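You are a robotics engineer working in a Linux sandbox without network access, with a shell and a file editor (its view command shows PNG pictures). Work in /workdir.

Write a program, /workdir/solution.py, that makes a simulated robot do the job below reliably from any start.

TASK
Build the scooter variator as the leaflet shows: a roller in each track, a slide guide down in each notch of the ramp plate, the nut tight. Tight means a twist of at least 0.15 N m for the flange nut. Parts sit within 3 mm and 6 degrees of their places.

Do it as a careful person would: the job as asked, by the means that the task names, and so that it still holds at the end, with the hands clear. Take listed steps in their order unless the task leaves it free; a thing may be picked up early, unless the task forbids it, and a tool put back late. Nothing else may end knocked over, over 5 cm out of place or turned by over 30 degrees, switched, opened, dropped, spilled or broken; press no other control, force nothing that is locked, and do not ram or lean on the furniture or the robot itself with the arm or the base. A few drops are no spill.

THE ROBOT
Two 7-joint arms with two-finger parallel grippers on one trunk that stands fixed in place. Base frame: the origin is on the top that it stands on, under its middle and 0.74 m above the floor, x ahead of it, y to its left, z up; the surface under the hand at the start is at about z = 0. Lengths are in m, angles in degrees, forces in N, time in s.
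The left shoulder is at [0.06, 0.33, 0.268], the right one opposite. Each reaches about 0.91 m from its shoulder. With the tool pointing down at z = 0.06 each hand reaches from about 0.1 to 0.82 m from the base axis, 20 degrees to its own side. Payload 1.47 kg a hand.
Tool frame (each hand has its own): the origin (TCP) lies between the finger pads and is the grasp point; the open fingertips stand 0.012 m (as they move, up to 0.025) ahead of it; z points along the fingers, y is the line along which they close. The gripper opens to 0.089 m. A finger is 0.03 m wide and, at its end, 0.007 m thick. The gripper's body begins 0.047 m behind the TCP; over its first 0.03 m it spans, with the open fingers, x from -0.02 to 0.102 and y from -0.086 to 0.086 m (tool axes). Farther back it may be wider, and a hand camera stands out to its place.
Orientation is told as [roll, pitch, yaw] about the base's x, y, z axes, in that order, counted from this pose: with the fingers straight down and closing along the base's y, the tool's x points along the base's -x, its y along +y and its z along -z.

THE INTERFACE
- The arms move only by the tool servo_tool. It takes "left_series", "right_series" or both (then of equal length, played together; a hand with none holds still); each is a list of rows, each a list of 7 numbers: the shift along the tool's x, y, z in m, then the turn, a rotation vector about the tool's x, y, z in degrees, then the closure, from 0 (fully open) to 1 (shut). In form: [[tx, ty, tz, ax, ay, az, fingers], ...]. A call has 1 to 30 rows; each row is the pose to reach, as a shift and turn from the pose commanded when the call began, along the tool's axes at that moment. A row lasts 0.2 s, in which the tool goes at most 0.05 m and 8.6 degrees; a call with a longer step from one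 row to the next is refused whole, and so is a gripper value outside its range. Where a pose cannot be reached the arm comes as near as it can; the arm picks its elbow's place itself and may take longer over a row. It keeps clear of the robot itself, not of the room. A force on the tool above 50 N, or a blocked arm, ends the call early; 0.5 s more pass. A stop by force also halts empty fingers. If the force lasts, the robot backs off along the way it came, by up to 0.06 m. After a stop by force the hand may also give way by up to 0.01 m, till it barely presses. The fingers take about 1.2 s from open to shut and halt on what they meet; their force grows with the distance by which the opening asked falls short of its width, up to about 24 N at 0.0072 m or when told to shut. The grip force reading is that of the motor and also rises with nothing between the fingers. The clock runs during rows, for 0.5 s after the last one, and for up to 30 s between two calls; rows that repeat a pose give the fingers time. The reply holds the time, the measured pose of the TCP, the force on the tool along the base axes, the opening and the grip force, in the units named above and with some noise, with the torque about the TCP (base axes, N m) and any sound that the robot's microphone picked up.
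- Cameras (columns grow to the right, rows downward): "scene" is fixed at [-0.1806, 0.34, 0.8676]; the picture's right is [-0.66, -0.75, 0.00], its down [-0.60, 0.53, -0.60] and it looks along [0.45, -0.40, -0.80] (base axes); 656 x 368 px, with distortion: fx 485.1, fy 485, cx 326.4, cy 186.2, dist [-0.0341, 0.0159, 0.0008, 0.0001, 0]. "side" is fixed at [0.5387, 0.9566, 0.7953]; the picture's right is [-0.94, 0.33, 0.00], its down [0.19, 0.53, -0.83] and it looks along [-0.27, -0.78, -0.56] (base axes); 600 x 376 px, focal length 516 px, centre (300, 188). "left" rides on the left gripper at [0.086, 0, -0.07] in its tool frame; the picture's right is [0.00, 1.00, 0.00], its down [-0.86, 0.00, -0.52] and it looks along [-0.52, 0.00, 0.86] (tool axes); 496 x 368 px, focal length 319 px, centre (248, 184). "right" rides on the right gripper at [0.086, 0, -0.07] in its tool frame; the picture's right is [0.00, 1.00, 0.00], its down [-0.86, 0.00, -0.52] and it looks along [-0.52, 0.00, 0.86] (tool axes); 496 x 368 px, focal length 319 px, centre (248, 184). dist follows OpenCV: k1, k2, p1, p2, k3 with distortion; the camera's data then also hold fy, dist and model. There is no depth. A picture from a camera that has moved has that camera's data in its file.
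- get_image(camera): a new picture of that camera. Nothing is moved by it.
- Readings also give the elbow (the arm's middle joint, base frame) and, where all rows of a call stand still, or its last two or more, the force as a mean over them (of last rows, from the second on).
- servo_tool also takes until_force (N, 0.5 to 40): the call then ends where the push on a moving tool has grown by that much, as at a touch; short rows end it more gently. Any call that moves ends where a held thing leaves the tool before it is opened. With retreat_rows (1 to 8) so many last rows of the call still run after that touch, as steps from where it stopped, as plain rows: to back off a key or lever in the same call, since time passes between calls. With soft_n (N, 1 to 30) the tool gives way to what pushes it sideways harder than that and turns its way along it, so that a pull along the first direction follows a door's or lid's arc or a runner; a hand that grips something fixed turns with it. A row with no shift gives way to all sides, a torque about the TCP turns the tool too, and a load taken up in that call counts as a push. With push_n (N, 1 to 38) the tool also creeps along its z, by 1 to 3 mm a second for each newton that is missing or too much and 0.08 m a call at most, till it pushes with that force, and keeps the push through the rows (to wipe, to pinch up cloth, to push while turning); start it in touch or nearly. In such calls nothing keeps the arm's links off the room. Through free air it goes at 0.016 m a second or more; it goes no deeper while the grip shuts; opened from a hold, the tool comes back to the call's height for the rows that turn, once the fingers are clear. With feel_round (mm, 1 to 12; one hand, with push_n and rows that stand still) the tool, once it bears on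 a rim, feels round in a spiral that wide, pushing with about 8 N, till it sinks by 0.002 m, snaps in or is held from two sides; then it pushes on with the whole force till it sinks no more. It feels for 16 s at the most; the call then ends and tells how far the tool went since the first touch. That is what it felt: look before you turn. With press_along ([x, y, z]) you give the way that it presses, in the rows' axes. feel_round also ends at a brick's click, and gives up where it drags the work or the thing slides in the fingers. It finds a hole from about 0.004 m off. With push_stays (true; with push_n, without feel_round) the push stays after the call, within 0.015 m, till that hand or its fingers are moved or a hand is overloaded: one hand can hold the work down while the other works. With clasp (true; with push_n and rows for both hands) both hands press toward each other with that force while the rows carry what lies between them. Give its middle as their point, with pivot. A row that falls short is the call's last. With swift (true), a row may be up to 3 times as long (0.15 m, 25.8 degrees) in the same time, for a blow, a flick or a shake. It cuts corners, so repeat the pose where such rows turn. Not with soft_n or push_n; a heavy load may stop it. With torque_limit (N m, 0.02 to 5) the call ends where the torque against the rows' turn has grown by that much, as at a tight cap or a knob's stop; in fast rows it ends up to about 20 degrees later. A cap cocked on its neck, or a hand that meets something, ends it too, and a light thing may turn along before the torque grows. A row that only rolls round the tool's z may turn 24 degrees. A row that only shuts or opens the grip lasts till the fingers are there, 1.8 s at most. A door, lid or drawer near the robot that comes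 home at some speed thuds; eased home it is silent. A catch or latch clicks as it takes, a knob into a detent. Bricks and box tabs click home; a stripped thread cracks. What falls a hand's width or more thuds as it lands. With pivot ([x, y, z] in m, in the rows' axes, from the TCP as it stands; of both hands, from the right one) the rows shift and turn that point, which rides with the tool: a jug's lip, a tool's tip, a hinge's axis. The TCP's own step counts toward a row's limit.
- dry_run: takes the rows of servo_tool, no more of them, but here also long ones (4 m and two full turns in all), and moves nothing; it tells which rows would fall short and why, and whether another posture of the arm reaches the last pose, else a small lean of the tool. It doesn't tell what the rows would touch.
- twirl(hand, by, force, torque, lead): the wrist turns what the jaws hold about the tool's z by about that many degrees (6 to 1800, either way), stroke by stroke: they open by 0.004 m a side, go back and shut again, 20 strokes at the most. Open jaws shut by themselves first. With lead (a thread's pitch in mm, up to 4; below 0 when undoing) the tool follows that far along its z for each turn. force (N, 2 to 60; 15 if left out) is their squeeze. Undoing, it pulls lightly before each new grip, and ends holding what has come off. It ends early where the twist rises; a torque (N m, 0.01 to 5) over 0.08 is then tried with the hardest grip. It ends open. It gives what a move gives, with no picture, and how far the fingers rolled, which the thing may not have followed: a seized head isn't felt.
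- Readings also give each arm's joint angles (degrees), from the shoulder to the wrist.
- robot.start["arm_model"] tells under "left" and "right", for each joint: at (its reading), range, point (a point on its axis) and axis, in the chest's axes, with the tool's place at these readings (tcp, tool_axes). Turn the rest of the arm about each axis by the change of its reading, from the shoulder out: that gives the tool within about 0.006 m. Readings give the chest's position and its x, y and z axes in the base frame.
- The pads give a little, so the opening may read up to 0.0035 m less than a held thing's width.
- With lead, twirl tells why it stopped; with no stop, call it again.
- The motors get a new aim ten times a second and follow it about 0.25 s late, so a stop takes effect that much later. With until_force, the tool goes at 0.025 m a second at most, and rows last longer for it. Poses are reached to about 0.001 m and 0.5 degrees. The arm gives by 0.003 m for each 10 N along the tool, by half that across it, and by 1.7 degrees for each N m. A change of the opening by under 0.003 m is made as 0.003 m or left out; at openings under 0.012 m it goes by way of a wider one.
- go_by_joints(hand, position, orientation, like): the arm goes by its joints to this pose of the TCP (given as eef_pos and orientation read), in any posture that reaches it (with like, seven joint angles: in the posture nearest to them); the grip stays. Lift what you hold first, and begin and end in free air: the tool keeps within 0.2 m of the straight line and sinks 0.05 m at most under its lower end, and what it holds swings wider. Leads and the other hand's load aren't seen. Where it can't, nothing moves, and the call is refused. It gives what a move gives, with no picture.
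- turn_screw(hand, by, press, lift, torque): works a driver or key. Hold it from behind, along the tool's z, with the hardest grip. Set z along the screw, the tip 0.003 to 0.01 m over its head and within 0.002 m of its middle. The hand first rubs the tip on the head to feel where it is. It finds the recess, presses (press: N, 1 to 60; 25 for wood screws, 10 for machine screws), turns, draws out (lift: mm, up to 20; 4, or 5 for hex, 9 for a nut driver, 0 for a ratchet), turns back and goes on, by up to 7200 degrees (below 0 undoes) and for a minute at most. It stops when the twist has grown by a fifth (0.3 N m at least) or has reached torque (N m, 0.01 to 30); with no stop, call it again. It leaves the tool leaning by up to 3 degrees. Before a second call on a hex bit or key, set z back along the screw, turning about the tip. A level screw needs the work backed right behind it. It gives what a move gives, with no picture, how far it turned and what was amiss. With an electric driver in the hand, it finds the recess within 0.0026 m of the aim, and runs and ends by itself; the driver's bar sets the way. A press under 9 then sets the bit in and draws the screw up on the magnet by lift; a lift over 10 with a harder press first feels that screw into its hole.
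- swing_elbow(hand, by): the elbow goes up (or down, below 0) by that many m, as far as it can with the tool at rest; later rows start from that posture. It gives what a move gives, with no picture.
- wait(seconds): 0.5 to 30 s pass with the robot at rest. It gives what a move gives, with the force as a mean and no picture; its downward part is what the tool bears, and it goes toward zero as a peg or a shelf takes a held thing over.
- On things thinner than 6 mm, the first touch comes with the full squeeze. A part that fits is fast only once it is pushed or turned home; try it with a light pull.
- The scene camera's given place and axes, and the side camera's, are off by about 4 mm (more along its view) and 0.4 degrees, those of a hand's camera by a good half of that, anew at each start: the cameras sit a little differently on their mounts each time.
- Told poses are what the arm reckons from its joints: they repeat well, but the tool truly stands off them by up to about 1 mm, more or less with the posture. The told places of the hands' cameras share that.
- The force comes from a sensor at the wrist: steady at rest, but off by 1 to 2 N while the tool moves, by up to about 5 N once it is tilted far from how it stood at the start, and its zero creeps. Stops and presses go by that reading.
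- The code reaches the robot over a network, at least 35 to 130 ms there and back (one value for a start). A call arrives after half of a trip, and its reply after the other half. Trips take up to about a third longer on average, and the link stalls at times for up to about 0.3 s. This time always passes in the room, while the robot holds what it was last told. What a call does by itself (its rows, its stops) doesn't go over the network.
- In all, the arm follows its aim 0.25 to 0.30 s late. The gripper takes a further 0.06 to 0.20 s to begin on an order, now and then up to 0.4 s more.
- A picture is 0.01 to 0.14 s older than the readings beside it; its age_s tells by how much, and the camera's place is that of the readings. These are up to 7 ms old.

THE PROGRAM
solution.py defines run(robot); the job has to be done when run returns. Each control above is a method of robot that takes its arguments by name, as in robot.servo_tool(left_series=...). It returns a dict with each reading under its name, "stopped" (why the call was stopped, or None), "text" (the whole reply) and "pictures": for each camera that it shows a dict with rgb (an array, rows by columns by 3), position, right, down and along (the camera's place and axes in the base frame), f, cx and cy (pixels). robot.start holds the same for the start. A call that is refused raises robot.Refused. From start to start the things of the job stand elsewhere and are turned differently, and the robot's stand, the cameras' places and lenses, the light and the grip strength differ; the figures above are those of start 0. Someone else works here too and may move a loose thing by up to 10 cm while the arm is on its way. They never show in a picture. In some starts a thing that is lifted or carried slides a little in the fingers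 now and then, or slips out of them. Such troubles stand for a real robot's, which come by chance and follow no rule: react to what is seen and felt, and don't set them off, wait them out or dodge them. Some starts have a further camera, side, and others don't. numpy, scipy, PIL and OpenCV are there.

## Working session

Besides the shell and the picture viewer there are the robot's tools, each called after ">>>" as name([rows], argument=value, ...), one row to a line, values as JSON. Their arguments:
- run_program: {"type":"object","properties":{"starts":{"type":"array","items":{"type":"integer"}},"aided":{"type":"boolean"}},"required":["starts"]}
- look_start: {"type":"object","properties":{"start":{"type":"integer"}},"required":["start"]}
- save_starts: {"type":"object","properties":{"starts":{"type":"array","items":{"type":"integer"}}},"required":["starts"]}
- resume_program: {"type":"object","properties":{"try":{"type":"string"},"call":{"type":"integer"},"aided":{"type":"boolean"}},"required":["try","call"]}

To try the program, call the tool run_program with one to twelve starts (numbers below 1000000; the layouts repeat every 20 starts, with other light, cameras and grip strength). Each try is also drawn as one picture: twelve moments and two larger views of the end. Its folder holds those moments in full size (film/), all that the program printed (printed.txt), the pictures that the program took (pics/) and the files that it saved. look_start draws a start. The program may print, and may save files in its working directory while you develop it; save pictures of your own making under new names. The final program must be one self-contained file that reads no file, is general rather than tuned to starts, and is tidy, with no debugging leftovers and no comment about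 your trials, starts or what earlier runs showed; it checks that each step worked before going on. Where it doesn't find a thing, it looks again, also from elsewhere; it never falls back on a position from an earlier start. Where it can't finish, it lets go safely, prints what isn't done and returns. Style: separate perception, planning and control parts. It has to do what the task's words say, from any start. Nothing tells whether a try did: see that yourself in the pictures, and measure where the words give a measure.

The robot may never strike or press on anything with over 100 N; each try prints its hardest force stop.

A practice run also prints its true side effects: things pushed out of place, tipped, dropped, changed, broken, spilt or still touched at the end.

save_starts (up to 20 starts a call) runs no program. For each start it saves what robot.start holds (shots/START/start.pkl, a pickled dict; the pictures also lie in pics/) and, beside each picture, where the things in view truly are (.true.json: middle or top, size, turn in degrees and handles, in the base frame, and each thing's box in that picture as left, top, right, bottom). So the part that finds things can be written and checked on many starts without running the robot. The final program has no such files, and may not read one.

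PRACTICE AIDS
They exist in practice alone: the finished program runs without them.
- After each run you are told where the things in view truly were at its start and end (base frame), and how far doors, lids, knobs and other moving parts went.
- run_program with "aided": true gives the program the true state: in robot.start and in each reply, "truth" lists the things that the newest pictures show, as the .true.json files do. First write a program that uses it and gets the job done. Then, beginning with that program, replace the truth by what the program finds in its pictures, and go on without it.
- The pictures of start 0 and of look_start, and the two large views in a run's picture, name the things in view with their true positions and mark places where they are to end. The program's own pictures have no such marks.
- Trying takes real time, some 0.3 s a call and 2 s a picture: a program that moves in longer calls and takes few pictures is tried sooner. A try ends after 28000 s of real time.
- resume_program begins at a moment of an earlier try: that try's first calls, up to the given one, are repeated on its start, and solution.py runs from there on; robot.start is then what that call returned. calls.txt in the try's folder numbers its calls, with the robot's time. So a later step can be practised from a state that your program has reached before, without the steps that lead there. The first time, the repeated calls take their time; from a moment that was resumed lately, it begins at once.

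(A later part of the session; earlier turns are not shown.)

```bash
cd /workdir && cat dev/src/1_base.py dev/src/2_models.py dev/src/3_fit.py
```

```text
"""Builds the scooter variator: sleeve, six rollers, ramp plate, three slide guides, flange nut.

Lengths are in m, angles in degrees, forces in N.  The file has four parts:
geometry, perception, planning and control.
"""
import copy
import itertools
from dataclasses import dataclass
from operator import attrgetter, itemgetter

import cv2
import numpy as np
from scipy import ndimage
from scipy.spatial.transform import Rotation

# ======================================================================================
# Geometry
# ======================================================================================

DOWN = np.diag([-1.0, 1.0, -1.0])  # tool axes with the fingers straight down, at yaw 0
UP = np.array([0.0, 0.0, 1.0])
first, second, by_score = itemgetter(0), itemgetter(1), attrgetter("score")


def wrap(angle, period=360.0):
    return (angle + period / 2) % period - period / 2


def turn(angle, axis="z"):
    return Rotation.from_euler(axis, angle, degrees=True).as_matrix()


def heading(angle):
    return np.array([np.cos(np.radians(angle)), np.sin(np.radians(angle)), 0.0])


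def azimuth(vector):
    return float(np.degrees(np.arctan2(vector[1], vector[0])))


def unit(vector):
    return vector / (np.linalg.norm(vector) + 1e-12)


def angle_between(a, b):
    return float(np.degrees(np.arctan2(np.linalg.norm(np.cross(a, b)), a @ b)))


def swing(a, b):
    """The least rotation that takes the direction a to b."""
    return Rotation.from_rotvec(unit(np.cross(a, b)) * angle_between(a, b), degrees=True).as_matrix()


def flat_distance(a, b):
    return float(np.hypot(a[0] - b[0], a[1] - b[1]))


@dataclass
class Pose:
    """Origin p and axes R (as columns) of a frame."""
    p: np.ndarray
    R: np.ndarray

    @staticmethod
    def level(x, y, z, yaw=0.0):
        return Pose(np.array([x, y, z], float), turn(yaw))

    @staticmethod
    def tool(x, y, z, yaw, pitch=0.0):
        """Fingers down; pitch leans the hand about their closing line, with the camera's side up."""
        return Pose(np.array([x, y, z], float), turn(yaw) @ DOWN @ turn(pitch, "y"))

    def __matmul__(self, other):
        return Pose(self.p + self.R @ other.p, self.R @ other.R)

    def inverse(self):
        return Pose(-self.R.T @ self.p, self.R.T)

    def outward(self, points):
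        return points @ self.R.T + self.p

    def inward(self, points):
        return (points - self.p) @ self.R

    def moved(self, twist):
        """Shifted by twist[:3] and turned about its origin by the rotation vector twist[3:]."""
        return Pose(self.p + twist[:3], Rotation.from_rotvec(twist[3:]).as_matrix() @ self.R)

    def raised(self, rise):
        return Pose(self.p + rise * UP, self.R)

    def at_height(self, z):
        return Pose(np.array([self.p[0], self.p[1], z]), self.R)

    @property
    def yaw(self):
        return azimuth(self.R[:, 1]) - 90.0


def ring(radius, corners=32, phase=0.0):
    angles = np.radians(phase + np.arange(corners) * 360.0 / corners)
    return radius * np.c_[np.cos(angles), np.sin(angles)]


def rectangle(x0, x1, y0, y1):
    return np.array([[x0, y0], [x1, y0], [x1, y1], [x0, y1]])


def repeated(outline, angles):
    return [np.asarray(outline) @ turn(angle)[:2, :2].T for angle in angles]


def bounded(planes, top=2.0):
    """A convex obstacle as rows of (outward normal, offset); the last row is its top."""
    return np.vstack([planes, [0, 0, 1, top]])


def block(outline, top):
    """An upright obstacle; the outline runs anticlockwise."""
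    sides = np.roll(outline, -1, 0) - outline
    normals = sides[:, ::-1] * [1, -1] / np.linalg.norm(sides, axis=1, keepdims=True)
    return bounded(np.c_[normals, np.zeros(len(sides)), (normals * outline).sum(1)], top)


def post(centre, radius, top):
    return block(ring(radius * 1.035, 12) + centre[:2], top)


def placed(outline, pose):
    return outline @ turn(pose.yaw)[:2, :2].T + pose.p[:2]


def hull(points):
    return cv2.convexHull(np.asarray(points, np.float32))[:, 0].astype(float)


def distances(obstacles, points):
    """Distance from each point to the nearest of the obstacles; below 0 inside one."""
    planes = np.vstack([obstacle[:-1] for obstacle in obstacles])
    firsts = np.cumsum([0] + [len(obstacle) - 1 for obstacle in obstacles[:-1]])
    beside = np.maximum.reduceat(points @ planes[:, :3].T - planes[:, 3], firsts, axis=-1)
    above = points[..., 2:] - [obstacle[-1, 3] for obstacle in obstacles]
    return np.where((beside > 0) & (above > 0), np.hypot(beside, above), np.maximum(beside, above)).min(-1)


def gap(obstacles, centres, radii):
    """The least distance between the balls and the obstacles; below 0 where they overlap."""
    return float(np.min(distances(obstacles, centres) - radii))


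class Shape:
    """A solid made of upright prisms, each given as (bottom, top, outline, holes...)."""

    def __init__(self, spacing, *prisms):
        self.prisms, points, tangents, flanks = [], [], [], []
        for bottom, top, *outlines in prisms:
            starts = np.vstack(outlines)
            sides = np.vstack([np.roll(o, -1, 0) - o for o in outlines])
            before = np.vstack([o - np.roll(o, 1, 0) for o in outlines])
            self.prisms.append((bottom, top, starts, sides, outlines))
            for start, side, last in zip(starts, sides, before):
                edges = [(np.r_[start, z], np.r_[side, 0.0], np.zeros(4)) for z in (bottom, top)]
                rounded = side @ last > 0.9 * np.linalg.norm(side) * np.linalg.norm(last)
                edges.append((np.r_[start, bottom], UP * (top - bottom), np.r_[last, side] * rounded))
                for origin, edge, flank in edges:
                    length = np.linalg.norm(edge)
                    count = max(1, round(length / spacing))
                    points += [origin + edge * (i + 0.5) / count for i in range(count)]
                    tangents += [edge / length] * count
                    flanks += [flank] * count
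        self.points, self.tangents, self.flanks = map(np.array, (points, tangents, flanks))
        self.radius = np.linalg.norm(self.points, axis=1).max() + spacing

    def edges(self, eye):
        """Edge points with their directions; on round faces only the outline seen from eye."""
        sight, f = self.points - eye, self.flanks
        keep = ((f[:, 0] * sight[:, 1] - f[:, 1] * sight[:, 0])
                * (f[:, 2] * sight[:, 1] - f[:, 3] * sight[:, 0])) <= 0
        return self.points[keep], self.tangents[keep]

    def cast(self, eye, rays):
        """Distance along each unit ray from eye to the solid, inf for a miss."""
        hits = np.full(len(rays), np.inf)
        near = np.flatnonzero(eye @ eye - (rays @ eye) ** 2 < self.radius ** 2)
        dx, dy, dz = rays[near].T[..., None].astype(np.float32) + np.float32(1e-9)
        for bottom, top, starts, sides, _ in self.prisms:
            (ax, ay), (sx, sy) = (starts - eye[:2]).T.astype(np.float32), sides.T.astype(np.float32)
            across = dx * sy - dy * sx + np.float32(1e-15)
            along, where = (ax * sy - ay * sx) / across, (ax * dy - ay * dx) / across
            crossed = (where >= 0) & (where < 1)
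            ends = (bottom - eye[2]) / dz, (top - eye[2]) / dz
            enter, leave = np.maximum(np.minimum(*ends), 0), np.maximum(*ends)
            crossed &= along > enter
            hit = np.where(crossed.sum(1) % 2 == 1, enter[:, 0], np.where(crossed, along, np.inf).min(1))
            hits[near] = np.minimum(hits[near], np.where(hit < leave[:, 0], hit, np.inf))
        return hits


# ---- The things of the job.  Loose parts have their origin at their middle. ------------

LEAFLET_SLOPE, LEAFLET_TOP = 54.0, 0.27
RIBS = (60.0, 180.0, 300.0)
TRACKS = tuple(30.0 + 60.0 * i for i in range(6))


def slotted(back, half_width):
    """Outline of a slide guide, with its slot toward +x."""
    half = [(back, half_width), (0.0065, half_width), (0.0065, 0.0023), (0.0, 0.0023)]
    return np.array(half + [(x, -y) for x, y in reversed(half)])


def notched_disc():
    arc = [0.0485 * heading(a)[:2] for a in np.linspace(7.1, 112.9, 20)]
    return np.vstack(repeated([(0.0366, -0.006), (0.0366, 0.006)] + arc, (0, 120, 240)))


def track_walls():
    arc = [0.0506 * heading(a)[:2] for a in np.linspace(10.0, 50.0, 6)]
    return repeated([(0.0153, 0.0088)] + arc, TRACKS)


BASE = Shape(0.003, (0.0, 0.008, rectangle(-0.074, 0.074, -0.074, 0.074)))
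RIB_SET = Shape(0.001, (0.044, 0.059, *repeated(rectangle(0.043, 0.051, -0.0013, 0.0013), RIBS)))
PULLEY = Shape(0.003,
               (0.0, 0.008, rectangle(-0.074, 0.074, -0.074, 0.074)),
               (0.026, 0.030, ring(0.0624, 64)),
               (0.030, 0.056, ring(0.0538, 64), ring(0.0506, 64)),
               (0.030, 0.044, *track_walls()),
               (0.030, 0.042, ring(0.0175), ring(0.0133)),
               (0.044, 0.059, *repeated(rectangle(0.043, 0.051, -0.0013, 0.0013), RIBS)),
               (0.030, 0.077, ring(0.0055, 16)))


@dataclass(eq=False)
class Kind:
    """A sort of loose part.  Directions are in the part's own frame."""
    name: str
    shape: Shape
    colour: str
    patches: list   # (radius, height) of the patch of that colour that it may show from above
    rests: list     # (axes, least turn that looks the same) for each way to lie; the first is that of its seat
    ups: list       # directions that may point up in its seat
    closings: list  # directions along which the fingers may close to build it in
    width: float    # between the fingers then
    grip: float     # height of the fingertips over its middle then
    seats: list     # its places, in the pulley's frame

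    def underside(self, axes):
        """How far it reaches below its middle with these axes."""
        return -(self.shape.points @ axes[2]).min()


AS_IS, ON_SIDE, UPSIDE_DOWN = np.eye(3), turn(90, "x"), turn(180, "x")
ALL_ROUND = [heading(a) for a in range(0, 360, 15)]

SLEEVE = Kind(
    "sleeve", Shape(0.0015, (-0.0207, 0.0207, ring(0.012), ring(0.0074))),
    colour="dark", patches=[(0.012, 0.041), (0.015, 0.015)], rests=[(AS_IS, 0), (ON_SIDE, 180)],
    ups=[UP, -UP], closings=ALL_ROUND, width=0.024, grip=0.011, seats=[Pose.level(0, 0, 0.029)])
ROLLER = Kind(
    "roller", Shape(0.001, (-0.0073, 0.0073, ring(0.0096)), (-0.0074, 0.0074, ring(0.007))),
    colour="blue", patches=[(0.009, 0.016)], rests=[(ON_SIDE, 180), (AS_IS, 0)],
    ups=ALL_ROUND, closings=[UP, -UP], width=0.015, grip=0.002,
    seats=[Pose(0.028 * heading(a) + 0.040 * UP, turn(a) @ ON_SIDE) for a in TRACKS])
PLATE = Kind(
    "ramp plate", Shape(0.002, (-0.007, -0.004, notched_disc()), (-0.004, 0.007, ring(0.014), ring(0.0073, 24))),
    colour="grey", patches=[(0.046, 0.003)], rests=[(AS_IS, 120)],
    ups=[UP], closings=ALL_ROUND, width=0.028, grip=-0.002, seats=[Pose.level(0, 0, 0.057, RIBS[0])])
GUIDE = Kind(
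    "slide guide", Shape(0.001, (-0.0085, 0.0, slotted(-0.0043, 0.0057)), (0.0, 0.0085, slotted(-0.0065, 0.008))),
    colour="cream", patches=[(0.008, 0.013)],
    rests=[(axes, 360) for axes in (AS_IS, UPSIDE_DOWN, ON_SIDE, ON_SIDE.T, turn(90, "y"), turn(-90, "y"))],
    ups=[UP], closings=ALL_ROUND[6::12], width=0.016, grip=0.002,
    seats=[Pose(0.0418 * heading(a) + 0.053 * UP, turn(a)) for a in RIBS])
NUT = Kind(
    "flange nut", Shape(0.001, (-0.006, -0.004, ring(0.0134), ring(0.006, 24)),
                        (-0.004, 0.006, ring(0.01097, 6, 30.0), ring(0.006, 24))),
    colour="brass", patches=[(0.012, 0.008)], rests=[(AS_IS, 60), (UPSIDE_DOWN, 60), (turn(111, "y"), 360)],
    ups=[UP], closings=ALL_ROUND[::4], width=0.019, grip=-0.0015, seats=[Pose.level(0, 0, 0.070)])
KINDS = (SLEEVE, ROLLER, PLATE, GUIDE, NUT)


def finger_reach(width):
    """How far the fingertips stand ahead of the TCP at this opening."""
    return np.sqrt(0.055 ** 2 - (width / 2 - 0.009) ** 2) - 0.030


def finger_shape(width):
    """What the two fingers hide from the hand's camera, in the tool frame."""
    tip, y = finger_reach(width), width / 2

    def pair(half_length, thickness):
        return repeated(rectangle(-half_length, half_length, y - 0.0002, y + thickness), (0, 180))

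    return Shape(0.01, (tip - 0.07, tip, *pair(0.0165, 0.0078)), (tip - 0.07, tip - 0.007, *pair(0.009, 0.015)),
                 (tip - 0.07, tip - 0.032, *pair(0.018, 0.030)), (tip - 0.07, tip - 0.044, *pair(0.018, 0.060)))


# ======================================================================================
# Perception
# ======================================================================================

def colour_masks(rgb):
    """Masks of the colours that tell the things apart, judged against the green of the table."""
    red, light, blue = cv2.split(np.log(cv2.GaussianBlur(rgb.astype(np.float32), None, 0.7) + 4))
    overexposed = np.minimum(red, light) > np.log(245)
    red, blue = red - light, blue - light
    greenness = -np.maximum(red, blue) * (light > 3.5)
    table = greenness >= 0.5 * np.percentile(greenness, 98)
    red, blue = red - np.median(red[table]), blue - np.median(blue[table])
    green = np.hypot(red, blue) < 0.13
    lighting = ndimage.median_filter(np.where(green, light, np.median(light[table]))[4::8, 4::8], 11)
    light = light - cv2.resize(lighting, light.shape[::-1])
    grey = (abs(red - 0.29) < 0.11) & (abs(blue - 0.13) < 0.1)
    cream = (abs(red - 0.31) < 0.12) & (blue > -0.3) & ((blue < 0.03) | (blue < 0.22) & (light > 0.6))
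    return {"table": green & (light > -0.4), "grey": grey, "dark": grey | green & (light < -0.4) | (light < -0.9),
            "blue": blue > 0.4, "brass": blue < -0.3, "warm": red - blue > 0.4, "red": (red > 0.55) & (blue > 0.05),
            "wood": (abs(red - 0.53) < 0.12) & (abs(blue + 0.15) < 0.17),
            "cream": cream | overexposed, "glare": (light > 0.55) | overexposed}


def gradient_products(rgb):
    """Products of the relative colour gradients, at twice the picture's size."""
    image = cv2.resize(rgb.astype(np.float32), None, fx=2, fy=2, interpolation=cv2.INTER_CUBIC)
    image = cv2.GaussianBlur(image, None, 1.0)
    level = cv2.GaussianBlur(image.mean(2), None, 6.0)[..., None] + 25.0
    gx, gy = (cv2.Sobel(image, cv2.CV_32F, *order) / (4 * level) for order in ((1, 0), (0, 1)))
    return np.dstack([(gx * gx).mean(2), (gx * gy).mean(2), (gy * gy).mean(2)])


class View:
    """A picture with its camera, and the things known to stand in the way."""

    def __init__(self, picture, mount=None, blocks=()):
        self.rgb = np.ascontiguousarray(picture["rgb"])
        self.focal, self.centre = picture["f"], np.array([picture["cx"], picture["cy"]]) - 0.5
        if picture.get("dist") is not None:
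            lens = np.array([[self.focal, 0, self.centre[0]], [0, picture["fy"], self.centre[1]], [0, 0, 1]])
            plain = lens.copy()
            plain[1, 1] = self.focal
            self.rgb = cv2.undistort(self.rgb, lens, np.array(picture["dist"], float), None, plain)
        axes = np.array([picture["right"], picture["down"], picture["along"]], float).T
        self.told = Pose(np.array(picture["position"], float), Rotation.from_matrix(axes).as_matrix())
        self.camera = self.told @ mount if mount else self.told
        self.blocks = list(blocks)
        self.size = np.array(self.rgb.shape[1::-1])
        self.colours, self.gradients = colour_masks(self.rgb), gradient_products(self.rgb)

    def behind(self, things):
        """The same view, with these things (shape, pose) in the way too."""
        view = copy.copy(self)
        view.blocks = self.blocks + list(things)
        return view

    def project(self, points):
        local = self.camera.inward(points)
        return self.focal * local[..., :2] / np.maximum(local[..., 2:], 1e-3) + self.centre

    def rays(self, pixels):
        local = np.concatenate([(pixels - self.centre) / self.focal, np.ones_like(pixels[..., :1])], -1)
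        return local / np.linalg.norm(local, axis=-1, keepdims=True) @ self.camera.R.T

    def shows(self, pixels, border=3):
        return ((pixels > border) & (pixels < self.size - 1 - border)).all(-1)

    def depth(self, rays, things):
        depth = np.full(len(rays), np.inf)
        for shape, pose in things:
            depth = np.minimum(depth, shape.cast(pose.inward(self.camera.p), rays @ pose.R))
        return depth

    def sees(self, points, things=()):
        sight = points - self.camera.p
        distance = np.linalg.norm(sight, axis=1)
        free = self.depth(sight / distance[:, None], self.blocks + list(things)) > distance - 0.0004
        return free & self.shows(self.project(points))

    def cover(self, things):
        """Mask of the pixels that the things cover."""
        mask = np.zeros(self.size[::-1], np.uint8)
        for shape, pose in things:
            for bottom, top, _, _, outlines in shape.prisms:
                low, high = ([(16 * self.project(pose.outward(np.c_[o, np.full(len(o), z)]))).astype(np.int32)
                              for o in outlines] for z in (bottom, top))
                walls = [np.stack([a, np.roll(a, 1, 0), np.roll(b, 1, 0), b], 1) for a, b in zip(low, high)]
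                for polygons in [low, high] + [[wall] for wall in np.vstack(walls)]:
                    cv2.fillPoly(mask, polygons, 1, shift=4)
        return mask > 0

    def contrast(self, pixels, normals):
        """Relative change of colour per pixel across edges with these normals; pixels is (n, m, 2)."""
        xx, xy, yy = cv2.remap(self.gradients, (2 * pixels + 0.5).astype(np.float32), None, cv2.INTER_LINEAR).T
        nx, ny = normals.T
        across = np.maximum(xx * nx * nx + 2 * xy * nx * ny + yy * ny * ny, 0)
        return (across ** 1.5 / (xx + yy + 1e-9)).T

    def edges(self, shape, pose):
        """The shape's edge points that are in sight, their pixels and their normals in the picture."""
        points, tangents = shape.edges(pose.inward(self.camera.p))
        points, tangents = pose.outward(points), tangents @ pose.R.T
        seen = self.sees(points, [(shape, pose)])
        points, pixels = points[seen], self.project(points[seen])
        along = self.project(points + 1e-4 * tangents[seen]) - pixels
        along /= np.linalg.norm(along, axis=1, keepdims=True) + 1e-12
        return points, pixels, along[:, ::-1] * [1, -1]


def clarity(contrast):
    """How surely there is an edge, from 0 to 1."""
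    return contrast ** 2 / (contrast ** 2 + 0.04 ** 2)


def freedoms(shifts=(), turns=()):
    """Twists for refine: each vector is one way to move, as long as the doubt about it."""
    return np.array([np.r_[v, 0, 0, 0] for v in shifts] + [np.r_[0, 0, 0, np.radians(v)] for v in turns])


ON_TABLE = freedoms(0.01 * np.eye(3)[:2], [20 * UP])
ANYHOW = freedoms(0.003 * np.eye(3), 15 * np.eye(3))
MOUNT_DOUBT = np.r_[[0.003] * 3, [np.radians(0.3)] * 3]


def sweep(views, shape, pose, reach, axes=np.eye(3)[:2]):
    """Tries all shifts of pose along two axes, up to reach.  Returns the best pose and its score."""
    pixel = min(np.linalg.norm(pose.p - view.camera.p) / view.focal for view in views)
    steps = np.linspace(-reach, reach, 2 * int(np.ceil(reach / (1.2 * pixel))) + 1)
    shifts = np.array(list(itertools.product(steps, steps))) @ axes
    total, count = np.zeros(len(shifts)), 12
    for view in views:
        points, pixels, normals = (a[::1 + len(a) // 150] for a in view.edges(shape, pose))
        if len(points):
            slopes = (view.project(points[:, None] + 0.001 * axes) - pixels[:, None]) / 0.001
            total += clarity(view.contrast(pixels[:, None] + shifts @ axes.T @ slopes, normals)).sum(0)
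            count += len(points)
    return Pose(pose.p + shifts[total.argmax()], pose.R), total.max() / count


def edge_offsets(view, pixels, normals, span):
    """Distance to the clearest edge near each pixel along its normal, and how clear that edge is."""
    steps = np.arange(-span - 0.5, span + 0.51, 0.5)
    profile = view.contrast(pixels[:, None] + steps[:, None] * normals[:, None], normals)
    left, middle, right = profile[:, :-2], profile[:, 1:-1], profile[:, 2:]
    merit = ((middle >= left) & (middle > right)) * np.sqrt(middle) * np.exp(-0.5 * (steps[1:-1] / span) ** 2)
    best = np.arange(len(pixels)), merit.argmax(1)
    bend = np.minimum(left[best] - 2 * middle[best] + right[best], -1e-9)
    offsets = steps[1:-1][best[1]] + np.clip(0.25 * (left[best] - right[best]) / bend, -0.25, 0.25)
    return offsets, clarity(middle[best]) * (merit[best] > 0)


def refine(views, shape, pose, twists, spans=(3, 2, 1.5, 1), mount=None):
    """Moves pose along the twists till the shape's edges lie on those in the views.

    With mount, the camera's seat on the hand is fitted too.  Returns pose, score and mount.
    """
    total, score = np.zeros(len(twists) + (6 if mount else 0)), 0.0
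    for span in spans:
        rows, offsets, weights = [], [], []
        for view in views:
            points, pixels, normals = view.edges(shape, pose)
            if len(points) < 12:
                continue
            local, slope = view.camera.inward(points), (pixels - view.centre) / view.focal
            gain = view.focal / local[:, 2:] * np.c_[normals, -(normals * slope).sum(1)]
            world = gain @ view.camera.R.T
            row = np.c_[world, np.cross(points - pose.p, world)] @ twists.T
            rows.append(np.c_[row, -np.c_[gain, np.cross(local, gain)] * MOUNT_DOUBT] if mount else row)
            offset, weight = edge_offsets(view, pixels, normals, span)
            offsets.append(offset)
            weights.append(weight)
        if not rows:
            return pose, 0.0, mount
        rows, offsets, weights = np.vstack(rows), np.concatenate(offsets), np.concatenate(weights)
        step = np.zeros_like(total)
        for tolerance in np.geomspace(span, 0.4, 6):
            weighted = rows.T * (weights / (1 + ((offsets - rows @ step) / tolerance) ** 2))
            step = np.linalg.solve(weighted @ rows + np.eye(len(step)), weighted @ offsets - total)
        total += step
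        score = float(np.mean(weights * np.exp(-0.5 * ((offsets - rows @ step) / 0.7) ** 2)))
        pose = pose.moved(step[:len(twists)] @ twists)
        if mount:
            mount = mount @ Pose.level(0, 0, 0).moved(step[-6:] * MOUNT_DOUBT)
            for view in views:
                view.camera = view.told @ mount
    return pose, score, mount
```

```bash
cd /workdir && cat dev/src/4_find.py dev/src/5_bench.py
```

```text
class Overhead:
    """What a set of views shows, as maps from above."""

    def __init__(self, views, x_range, y_range, step=0.002):
        self.views, self.step = views, step
        self.unhidden = [~view.cover(view.blocks) for view in views]
        self.xs, self.ys = np.arange(*x_range, step), np.arange(*y_range, step)

    def share(self, colour, z):
        """For each cell at height z, the share of the views that show this colour there."""
        total = 0.0
        for view, unhidden in zip(self.views, self.unhidden):
            layers = np.dstack([view.colours[colour] & unhidden, unhidden]).astype(np.float32)
            total += cv2.remap(layers, view.project(self.cells(z)).astype(np.float32), None, cv2.INTER_LINEAR)
        return total[..., 0] / np.maximum(total[..., 1], 1)

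    def room(self, obstacles):
        """For each cell of the table, the distance to the nearest of the obstacles."""
        return np.array([distances(obstacles, row) for row in self.cells(0.0)])

    def cells(self, z):
        return np.stack(np.meshgrid(self.xs, self.ys, [z], indexing="ij"), -1)[:, :, 0]

    def points(self, cells):
        return np.c_[self.xs[cells[:, 0]], self.ys[cells[:, 1]]]

    def patches(self, colour, radius, z):
        """(score, middle) of round patches of the colour that stand alone."""
        size = int(2 * radius / self.step)
        reach = np.hypot(*np.mgrid[-size:size + 1, -size:size + 1]) * self.step / radius
        inside, around = reach <= 1, (reach > 1.4) & (reach <= 2)
        response = cv2.filter2D(self.share(colour, z), -1, inside / inside.sum() - around / around.sum())
        peaks = np.argwhere((response > 0.15) & (response == ndimage.maximum_filter(response, 2 * size + 1)))
        return [(float(response[i, j]), np.array([self.xs[i], self.ys[j], z])) for i, j in peaks]


def largest(mask):
    labels, _ = ndimage.label(mask)
    return mask & (labels == np.bincount(labels[mask], minlength=1).argmax())


@dataclass(eq=False)
class Part:
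    kind: Kind
    pose: Pose
    score: float = 1.0

    @property
    def points(self):
        return self.pose.outward(self.kind.shape.points)

    @property
    def up(self):
        """The direction that is to point up in its seat."""
        if self.kind is ROLLER:
            return unit(UP - self.pose.R[:, 2] * self.pose.R[2, 2] + 1e-6 * self.pose.R[:, 0])
        return max((self.pose.R @ up for up in self.kind.ups), key=itemgetter(2))

    @property
    def lean(self):
        return angle_between(self.up, UP)

    def blocks(self):
        """Obstacles that cover it."""
        for bottom, top, corners, *_ in self.kind.shape.prisms:
            points = self.pose.outward(np.vstack([np.c_[corners, np.full(len(corners), z)] for z in (bottom, top)]))
            sides = ring(1.0, 12, azimuth(max(self.pose.R.T, key=lambda axis: np.hypot(*axis[:2]))))
            yield bounded(np.c_[sides, np.zeros(12), (points[:, :2] @ sides.T).max(0)], points[:, 2].max())


def likeness(views, kind, pose):
    """How well the kind's colour fills its outline at this pose, and no more than that."""
    inside, around = [[0.0]], [[0.0]]
    for view in views:
        distance = np.linalg.norm(pose.p - view.camera.p)
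        steps = np.linspace(-1.4, 1.4, 25) * kind.shape.radius * view.focal / distance
        pixels = view.project(pose.p) + np.array(list(itertools.product(steps, steps)))
        rays = view.rays(pixels)
        depth = view.depth(rays, [(kind.shape, pose)])
        covered = np.isfinite(depth)
        near, wider = (ndimage.binary_dilation(covered.reshape(25, 25), iterations=n).ravel() for n in (1, 3))
        seen = view.shows(pixels) & (view.depth(rays, view.blocks) > np.minimum(depth, distance))
        for chosen, samples in ((covered, inside), (wider & ~near, around)):
            columns, rows = pixels[chosen & seen].round().astype(int).T
            coloured = view.colours[kind.colour][rows, columns]
            samples.append(coloured[coloured | ~view.colours["glare"][rows, columns]])
    return float(np.concatenate(inside).mean() - np.concatenate(around).mean())


def opacity(views, kind, pose):
    """How surely the known edges are gone that a part at this pose would hide."""
    shown = [[0.5]]
    for view in views:
        for block_shape, block_pose in view.blocks:
            points, pixels, normals = view.edges(block_shape, block_pose)
            hidden = ~view.sees(points, [(kind.shape, pose)])
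            if hidden.any():
                shown.append(clarity(view.contrast(pixels[hidden, None], normals[hidden]))[:, 0])
    return float(1 - np.concatenate(shown).mean() / 0.75)


def fitted(views, kind, pose, twists, floor=None):
    """The part that fits best near the pose, scored by its edges, its face and how it rests on the floor."""
    pose, score, _ = refine(views, kind.shape, pose, twists)
    blends_in = kind is SLEEVE and floor is not None and floor > 0.03  # its colour is that of the pulley
    score *= np.sqrt(np.clip((opacity if blends_in else likeness)(views, kind, pose), 0.1, 1))
    if floor is not None:
        score /= 1 + (max(abs(pose.p[2] - kind.underside(pose.R) - floor) - 0.003, 0) / 0.02) ** 2
    return Part(kind, pose, float(score))


def triangulate(views, shape, pose, reach):
    """Seeks the shape in each view alone.  Returns the pose where the lines of sight meet, and a score."""
    matrix, vector, scores = 0.02 * np.outer(UP, UP), 0.02 * pose.p[2] * UP, []
    for view in views:
        found, score = sweep([view], shape, pose, reach)
        sight = unit(found.p - view.camera.p)
        across = score * (np.eye(3) - np.outer(sight, sight))
        matrix, vector = matrix + across, vector + across @ found.p
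        scores.append(score)
    return Pose(np.linalg.solve(matrix + 1e-6 * np.eye(3), vector + 1e-6 * pose.p), pose.R), np.mean(scores)


def locate(views, kind, point, floor, reach=0.01, step=15):
    """The loose part near the point, lying in whatever way matches the views best."""
    probes = point + np.c_[ring(0.3 * kind.shape.radius, 4), [0.01] * 4]
    views = [view for view in views if view.sees(probes).any()] or views[-1:]
    twists = ON_TABLE if len(views) == 1 else np.vstack([ON_TABLE, freedoms([0.002 * UP], 4 * np.eye(3)[:2])])
    options = []
    for axes, period in kind.rests:
        middle = np.r_[point[:2], floor + kind.underside(axes)]
        options += [triangulate(views, kind.shape, Pose(middle, turn(yaw) @ axes), reach)
                    for yaw in np.arange(0, period or 1, min(step, 0.2 / kind.shape.radius))]
    likeliest = sorted(options, key=second)[-8:]
    return max((fitted(views, kind, pose, twists, floor) for pose, _ in likeliest), key=by_score)


def leaning_round(pose, lean, count):
    """The pose, leant by this angle toward so many sides."""
    return [pose.moved(np.r_[0, 0, 0, np.radians(lean) * side, 0]) for side in ring(1.0, count)]


def locate_leaning(views, level, floor):
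    """A part that leans on something, from the pose in which it would lie level; it takes two or more views."""
    kind = level.kind
    poses = leaning_round(level.pose, 12, 8) + leaning_round(level.pose, 24, 12) + leaning_round(level.pose, 38, 12)
    for axes, period in kind.rests:
        for yaw in range(0, period or 1, 30):
            poses += leaning_round(Pose(level.pose.p, turn(yaw) @ axes), 25, 6)
    poses = [pose.at_height(floor + kind.underside(pose.R)) for pose in poses]
    for reach, spread in ((0.01, 9), (0.003, 0)):
        options = sorted((triangulate(views, kind.shape, pose, reach) for pose in poses), key=second)[-8:]
        poses = [pose for pose, _ in options]
        poses += [leant for pose in poses for leant in leaning_round(pose, spread, 6) if spread]
    parts = sorted((fitted(views, kind, pose, ANYHOW, floor) for pose in poses), key=by_score)
    return max((fitted(views, kind, part.pose, ANYHOW, floor) for part in parts[-3:]), key=by_score)


def identify(views, kind, point, floor):
    """The part near the point in close views: lying level, unless it clearly leans."""
    level = locate(views, kind, point, floor)
    if len(views) < 2 or level.score > 0.4:
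        return level
    leaning = locate_leaning(views, level, floor)
    return leaning if leaning.score > 1.15 * level.score else level


def settle(view, part, floor):
    """A part that stands about right is taken to stand level, and is placed by this view alone."""
    pose = part.pose
    if part.lean < (8 if part.kind is not PLATE else 2):
        pose = Pose(pose.p, swing(part.up, UP) @ pose.R)
        resting = floor + part.kind.underside(pose.R)
        pose = pose.at_height(resting if abs(pose.p[2] - resting) < 0.003 else pose.p[2])
    return fitted([view], part.kind, pose, ON_TABLE, floor)


def calibrate(views, pulley):
    """From views all round the pulley: its pose, the fit's score and the camera's true seat on the hand."""
    anywhere = freedoms(0.01 * np.eye(3), [UP])
    seen = [refine([view], PULLEY, sweep([view], PULLEY, pulley, 0.016)[0], anywhere, (4, 3, 2, 1.5))[0].p
            for view in views]
    pulley = Pose(np.mean(seen, 0) * [1, 1, 0], pulley.R)
    mount = Pose(np.median([(pulley.p - p) @ view.told.R for p, view in zip(seen, views)], 0), np.eye(3))
    for view in views:
        view.camera = view.told @ mount
    return refine(views, PULLEY, pulley, ON_TABLE, (4, 3, 2, 1.5, 1, 1), mount)


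def refit_held(view, held, tool, lifted):
    """The held part as the hand's camera sees it.

    While it stands, only its place between the pads is in doubt; once lifted, how far it has slid down.
    """
    (x, y, z), shape, pose = tool.R.T, held.kind.shape, tool @ held.pose
    way, reach = (UP, 0.005) if lifted else (x, 0.004)
    aside, twists = 0.0003 / reach * y, freedoms([0.003 * way, 0.0001 * x, 0.00005 * y], [0.1 * z])
    tilts, spins = [0], []
    if held.kind is PLATE:  # large enough to show all of its pose
        aside, tilts = (0.5 * x, range(-9, 10, 3)) if lifted else (aside, tilts)
        twists, spins = freedoms([0.003 * way, 0.002 * x, 0.0001 * y], [5 * z, 2 * y * lifted]), range(-14, 15, 2)

    def best(starts):
        return max((refine([view], shape, start, twists)[:2] for start in starts), key=second)

    tilted = [pose.moved(np.r_[0, 0, 0, np.radians(tilt) * y]) for tilt in tilts]
    pose, score = best(sweep([view], shape, start, reach, np.array([way, aside]))[0] for start in tilted)
    if spins:
        pose, score = best(pose @ Pose.level(0, 0, 0, spin) for spin in spins)
    return Part(held.kind, tool.inverse() @ pose, score)


def refit_seated(views, kind, seat):
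    """The part that shows at or near this place."""
    yaws = {NUT: range(0, 60, 15), PLATE: range(-6, 7, 2)}.get(kind, [0])
    starts = [sweep(views, kind.shape, Pose(seat.p, turn(yaw) @ seat.R), 0.002)[0] for yaw in yaws]
    twists = freedoms(np.diag([0.001, 0.001, 0.0005]), np.diag([1, 1, 3]))
    return max((fitted(views, kind, pose, twists) for pose in starts), key=by_score)


def on_shaft(views, kind, seat):
    """The plate or the nut, if it shows on the shaft, however it is turned or far from tight; or None."""
    rises = (0, 0.0025, 0.005, 0.007) if kind is NUT else (0,)
    part = max((refit_seated(views, kind, seat.raised(rise)) for rise in rises), key=by_score)
    return part if part.score > 0.25 and flat_distance(part.pose.p, seat.p) < 0.002 and part.lean < 8 else None


def bronze_share(views, seat):
    """How much of the bush's bronze shows where the sleeve's upper end belongs."""
    end = seat.outward(np.c_[ring(0.0098), np.full(32, 0.0207)])
    shown = [[1.0]]
    for view in views:
        columns, rows = view.project(end[view.sees(end)]).round().astype(int).T
        shown.append(view.colours["warm"][rows, columns])
    return np.concatenate(shown).mean()


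def is_seated(views, kind, seat):
    """Whether the views show a part of this kind sitting well in this place."""
    part = refit_seated(views, kind, seat)
    shows = bronze_share(views, seat) < 0.3 and part.score > 0.1 if kind is SLEEVE else part.score > 0.27
    askew = kind is PLATE and abs(wrap(part.pose.yaw - seat.yaw)) > 1.5
    return shows and not askew and part.lean < 5 and np.linalg.norm(part.pose.p - seat.p) < 0.0025


def find_pulley(views):
    """The pulley's pose, by its red base; which side of the base is which stays open."""
    above = Overhead(views, (0.1, 0.65), (-0.5, 0.5))
    red = cv2.blur(np.minimum(3 * above.share("red", 0.008), 1), (74, 74))
    x, y = above.points(np.array([np.unravel_index(red.argmax(), red.shape)]))[0]
    pose = max((sweep(views, BASE, Pose.level(x, y, 0, yaw), 0.012) for yaw in range(-45, 45, 3)), key=second)[0]
    return max((refine(views, PULLEY, pose @ Pose.level(0, 0, 0, yaw), ON_TABLE)[:2] for yaw in (0, 90)), key=second)


def face_ribs(views, pulley):
    """Of the pulley's pose and the one turned half round, that whose ribs show in the views."""
    poses = [pulley @ Pose.level(0, 0, 0, yaw) for yaw in (0, 180)]
    return max(poses, key=lambda pose: refine(views, RIB_SET, pose, freedoms([0.0002 * UP]), (1,))[1])


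class Bench:
    """What is known of the table: the pulley, the loose parts, the built-in ones and what is in the way."""

    MAST = [post(np.zeros(2), 0.055, 0.08), block(rectangle(-0.09, 0.075, -0.027, 0.028), 0.108),
            block(rectangle(-0.2, 0.015, -0.02, 0.02), 1.0)]

    PULLEY_PARTS = [(rectangle(-0.074, 0.074, -0.074, 0.074), 0.010), (ring(0.063, 16), 0.031),
                    (ring(0.052, 16), 0.044), (ring(0.007, 8), 0.077),
                    *((rim, 0.056) for rim in repeated(rectangle(0.0505, 0.054, -0.0095, 0.0095), range(0, 360, 20))),
                    *((rib, 0.059) for rib in repeated(rectangle(0.043, 0.051, -0.0013, 0.0013), RIBS))]

    def __init__(self, feet):
        self.feet = feet
        self.fixed, self.board, self.pulley = list(self.MAST), None, None
        self.loose, self.built = [], {}  # parts; poses in the pulley's frame by (kind, index of the seat)
        self.doubted = []                # parts that no close look has borne out
        self.unfinished = None           # a part on the shaft that is still to be turned

    def obstacles(self):
        found = self.fixed + [post(foot, 0.07, 0.025) for foot in self.feet]
        found += [b for part in self.loose for b in part.blocks()]
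        if self.board is not None:
            found.append(block(self.board, 0.010))
        if self.pulley:
            found += [block(placed(outline, self.pulley), top) for outline, top in self.PULLEY_PARTS]
            found += [b for (kind, _), pose in self.built.items() for b in Part(kind, self.pulley @ pose).blocks()]
        return found

    def assembly(self, pulley):
        """The pulley and what is built into it, as shapes with poses."""
        return [(PULLEY, pulley)] + [(kind.shape, pulley @ pose) for (kind, _), pose in self.built.items()]

    def open_seats(self, kind):
        return [i for i in range(len(kind.seats)) if (kind, i) not in self.built]

    def next_kind(self):
        return next((kind for kind in KINDS if self.open_seats(kind)), None)

    def in_pulley(self, point):
        return flat_distance(point, self.pulley.p) < 0.056 and point[2] > 0.035

    def floor(self, kind, point):
        """Height of what a part at this point rests on."""
        if self.in_pulley(point) and kind is PLATE:
            return 0.059 if point[2] > 0.061 else 0.050  # on the ribs, or down between them
        if self.in_pulley(point):
            return 0.053 if (PLATE, 0) in self.built else 0.044
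        if self.board is not None and gap([block(self.board, 1.0)], point * [1, 1, 0], 0.0) < 0:
            return 0.006 if kind is ROLLER else 0.009
        return 0.008 * (np.abs(self.pulley.inward(point)[:2]).max() < 0.074)

    def map_walls(self, views):
        """Notes the walls and the leaflets.  Returns the map from above, and where it shows the bare table."""
        above = Overhead(views, (0.0, 0.9), (-0.8, 0.8), 0.004)
        bare = largest(ndimage.binary_opening(above.share("table", 0.0) > 0.2, np.ones((3, 3))))
        self.fixed = self.MAST + self._walls(above, bare)
        return above, bare

    def map_table(self, views):
        """Notes the walls, the board, the loose parts and whatever else stands about."""
        views = [view.behind(self.assembly(self.pulley)) for view in views]
        above, bare = self.map_walls(views)
        wood = (above.share("wood", 0.009) > 0.3) & (above.room(self.fixed) > 0)
        wood = largest(ndimage.binary_opening(wood, np.ones((2, 2))))
        self.board = None
        if wood.sum() * above.step ** 2 > 0.004:
            self.board = hull(cv2.boxPoints(cv2.minAreaRect(above.points(np.argwhere(wood)).astype(np.float32))))
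        self.loose, closer = [], Overhead(views, (-0.02, 0.76), (-0.7, 0.7))
        for kind in (PLATE, ROLLER, NUT, SLEEVE, GUIDE):
            if self.open_seats(kind):
                self.loose += self._search_table(closer, kind)[:len(self.open_seats(kind))]
        labels, count = ndimage.label(~bare & (above.room(self.obstacles()) > 0.02) & (above.xs > 0.15)[:, None])
        for cells in (np.argwhere(labels == i + 1) for i in range(count)):
            if len(cells) * above.step ** 2 > 0.001:
                self.fixed.append(block(hull(above.points(cells)), 0.08))

    def _search_table(self, above, kind):
        """Parts of this kind on the table that aren't known yet, the likeliest first."""
        found, wanted = [], len(self.open_seats(kind))
        taken = [post(self.pulley.p, 0.053, 1.0)] + [post(foot, 0.065, 1.0) for foot in self.feet]
        taken += [b for part in self.loose for b in part.blocks()]
        taken += [post(part.pose.p, 0.015, 1.0) for part in self.doubted if part.kind is kind]
        patches = [patch for radius, z in kind.patches for patch in above.patches(kind.colour, radius, z)]
        for strength, point in sorted(patches, key=first, reverse=True):
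            if len(found) >= wanted + (4 if sum(part.score > 0.4 for part, _ in found) >= wanted else 20):
                break
            if gap(taken, point * [1, 1, 0], 0.002) > 0 and gap(self.fixed, point, 0.002) > 0:
                floor = self.floor(kind, point * [1, 1, 0])
                part = locate(above.views, kind, point, floor, 0.005, 30)
                part.pose = part.pose.at_height(floor + kind.underside(part.pose.R))
                found.append((part, strength * part.score))
                taken.append(post(point, 0.8 * kind.shape.radius + 0.004, 1.0))
        return [part for part, merit in sorted(found, key=second, reverse=True) if merit > 0.04]

    def check_seats(self, views, pulley, kind, indices=None):
        """Notes which seats of this kind are filled, by close views.  Returns whether all that were checked are."""
        indices = indices or range(len(kind.seats))
        for index in indices:
            self.built.pop((kind, index), None)
            if is_seated([view.behind(self.assembly(pulley)) for view in views], kind, pulley @ kind.seats[index]):
                self.built[kind, index] = kind.seats[index]
        return all((kind, index) in self.built for index in indices)

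    def search_pulley(self, views, pulley, kind):
        """Notes a part of this kind that is unfinished on the shaft, or lies astray in the pulley."""
        seen = [view.behind(self.assembly(pulley)) for view in views]
        self.unfinished = on_shaft(seen, kind, pulley @ kind.seats[0]) if kind in (PLATE, NUT) else None
        on_table = sum(part.kind is kind and part.score > 0.4 for part in self.loose)
        if self.unfinished or on_table >= len(self.open_seats(kind)):
            return
        floor = self.floor(kind, pulley.p + 0.07 * UP)
        seated = [(shape, pose) for shape, pose in self.assembly(pulley) if shape is kind.shape]
        if kind is SLEEVE:
            points = [pulley.p + 0.028 * heading(angle) + 0.05 * UP for angle in range(0, 360, 30)]
        else:
            above = Overhead([view.behind(seated) for view in views], *(pulley.p[:2, None] + [-0.1, 0.1]), 0.001)
            patches = [patch for size, z in kind.patches for patch in above.patches(kind.colour, size, floor + z / 2)]
            points = [point for _, point in sorted(patches, key=first, reverse=True) if self.in_pulley(point)][:4]
        parts = [identify(seen, kind, point, floor) for point in points]
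        strays = [part for part in parts if all(np.linalg.norm(part.pose.p - pose.p) > 0.008 for _, pose in seated)]
        self.loose += [part for part in sorted(strays, key=by_score)[-1:] if part.score > 0.3]

    def free_spots(self, near):
        """Places on the bare table with room round them, the nearest first."""
        spots = np.array(list(itertools.product(np.arange(0.2, 0.5, 0.025), np.arange(-0.4, 0.41, 0.025), [0.0])))
        room = np.minimum(distances(self.obstacles(), spots), 0.09)
        order = np.argsort(np.linalg.norm(spots - near, axis=1) - 6 * room)
        return spots[order[room[order] > 0.055]]

    @staticmethod
    def _walls(above, bare):
        """The walls round the table, and the leaflets, which lean back from where the bare top ends."""
        xs, ys = above.xs[bare.sum(1) > 10], above.ys[bare.sum(0) > 10]
        found = [bounded([-1, 0, 0, -xs[-1]]), bounded([0, 1, 0, ys[0]]), bounded([0, -1, 0, -ys[-1]])]
        fronts = ndimage.grey_closing(np.where(bare, above.xs[:, None], 0).max(0), 13)
        nx, _, nz = turn(-LEAFLET_SLOPE, "y") @ UP
        for y in np.arange(ys[0] + 0.02, ys[-1] - 0.02, 0.02):
            front = np.median(fronts[abs(above.ys - y) < 0.027])
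            if front < xs[-1] - 0.03:
                found.append(bounded([[nx, 0, nz, nx * front], [0, 0, 1, LEAFLET_TOP],
                                      [0, 1, 0, y + 0.025], [0, -1, 0, 0.025 - y]]))
        return found
```

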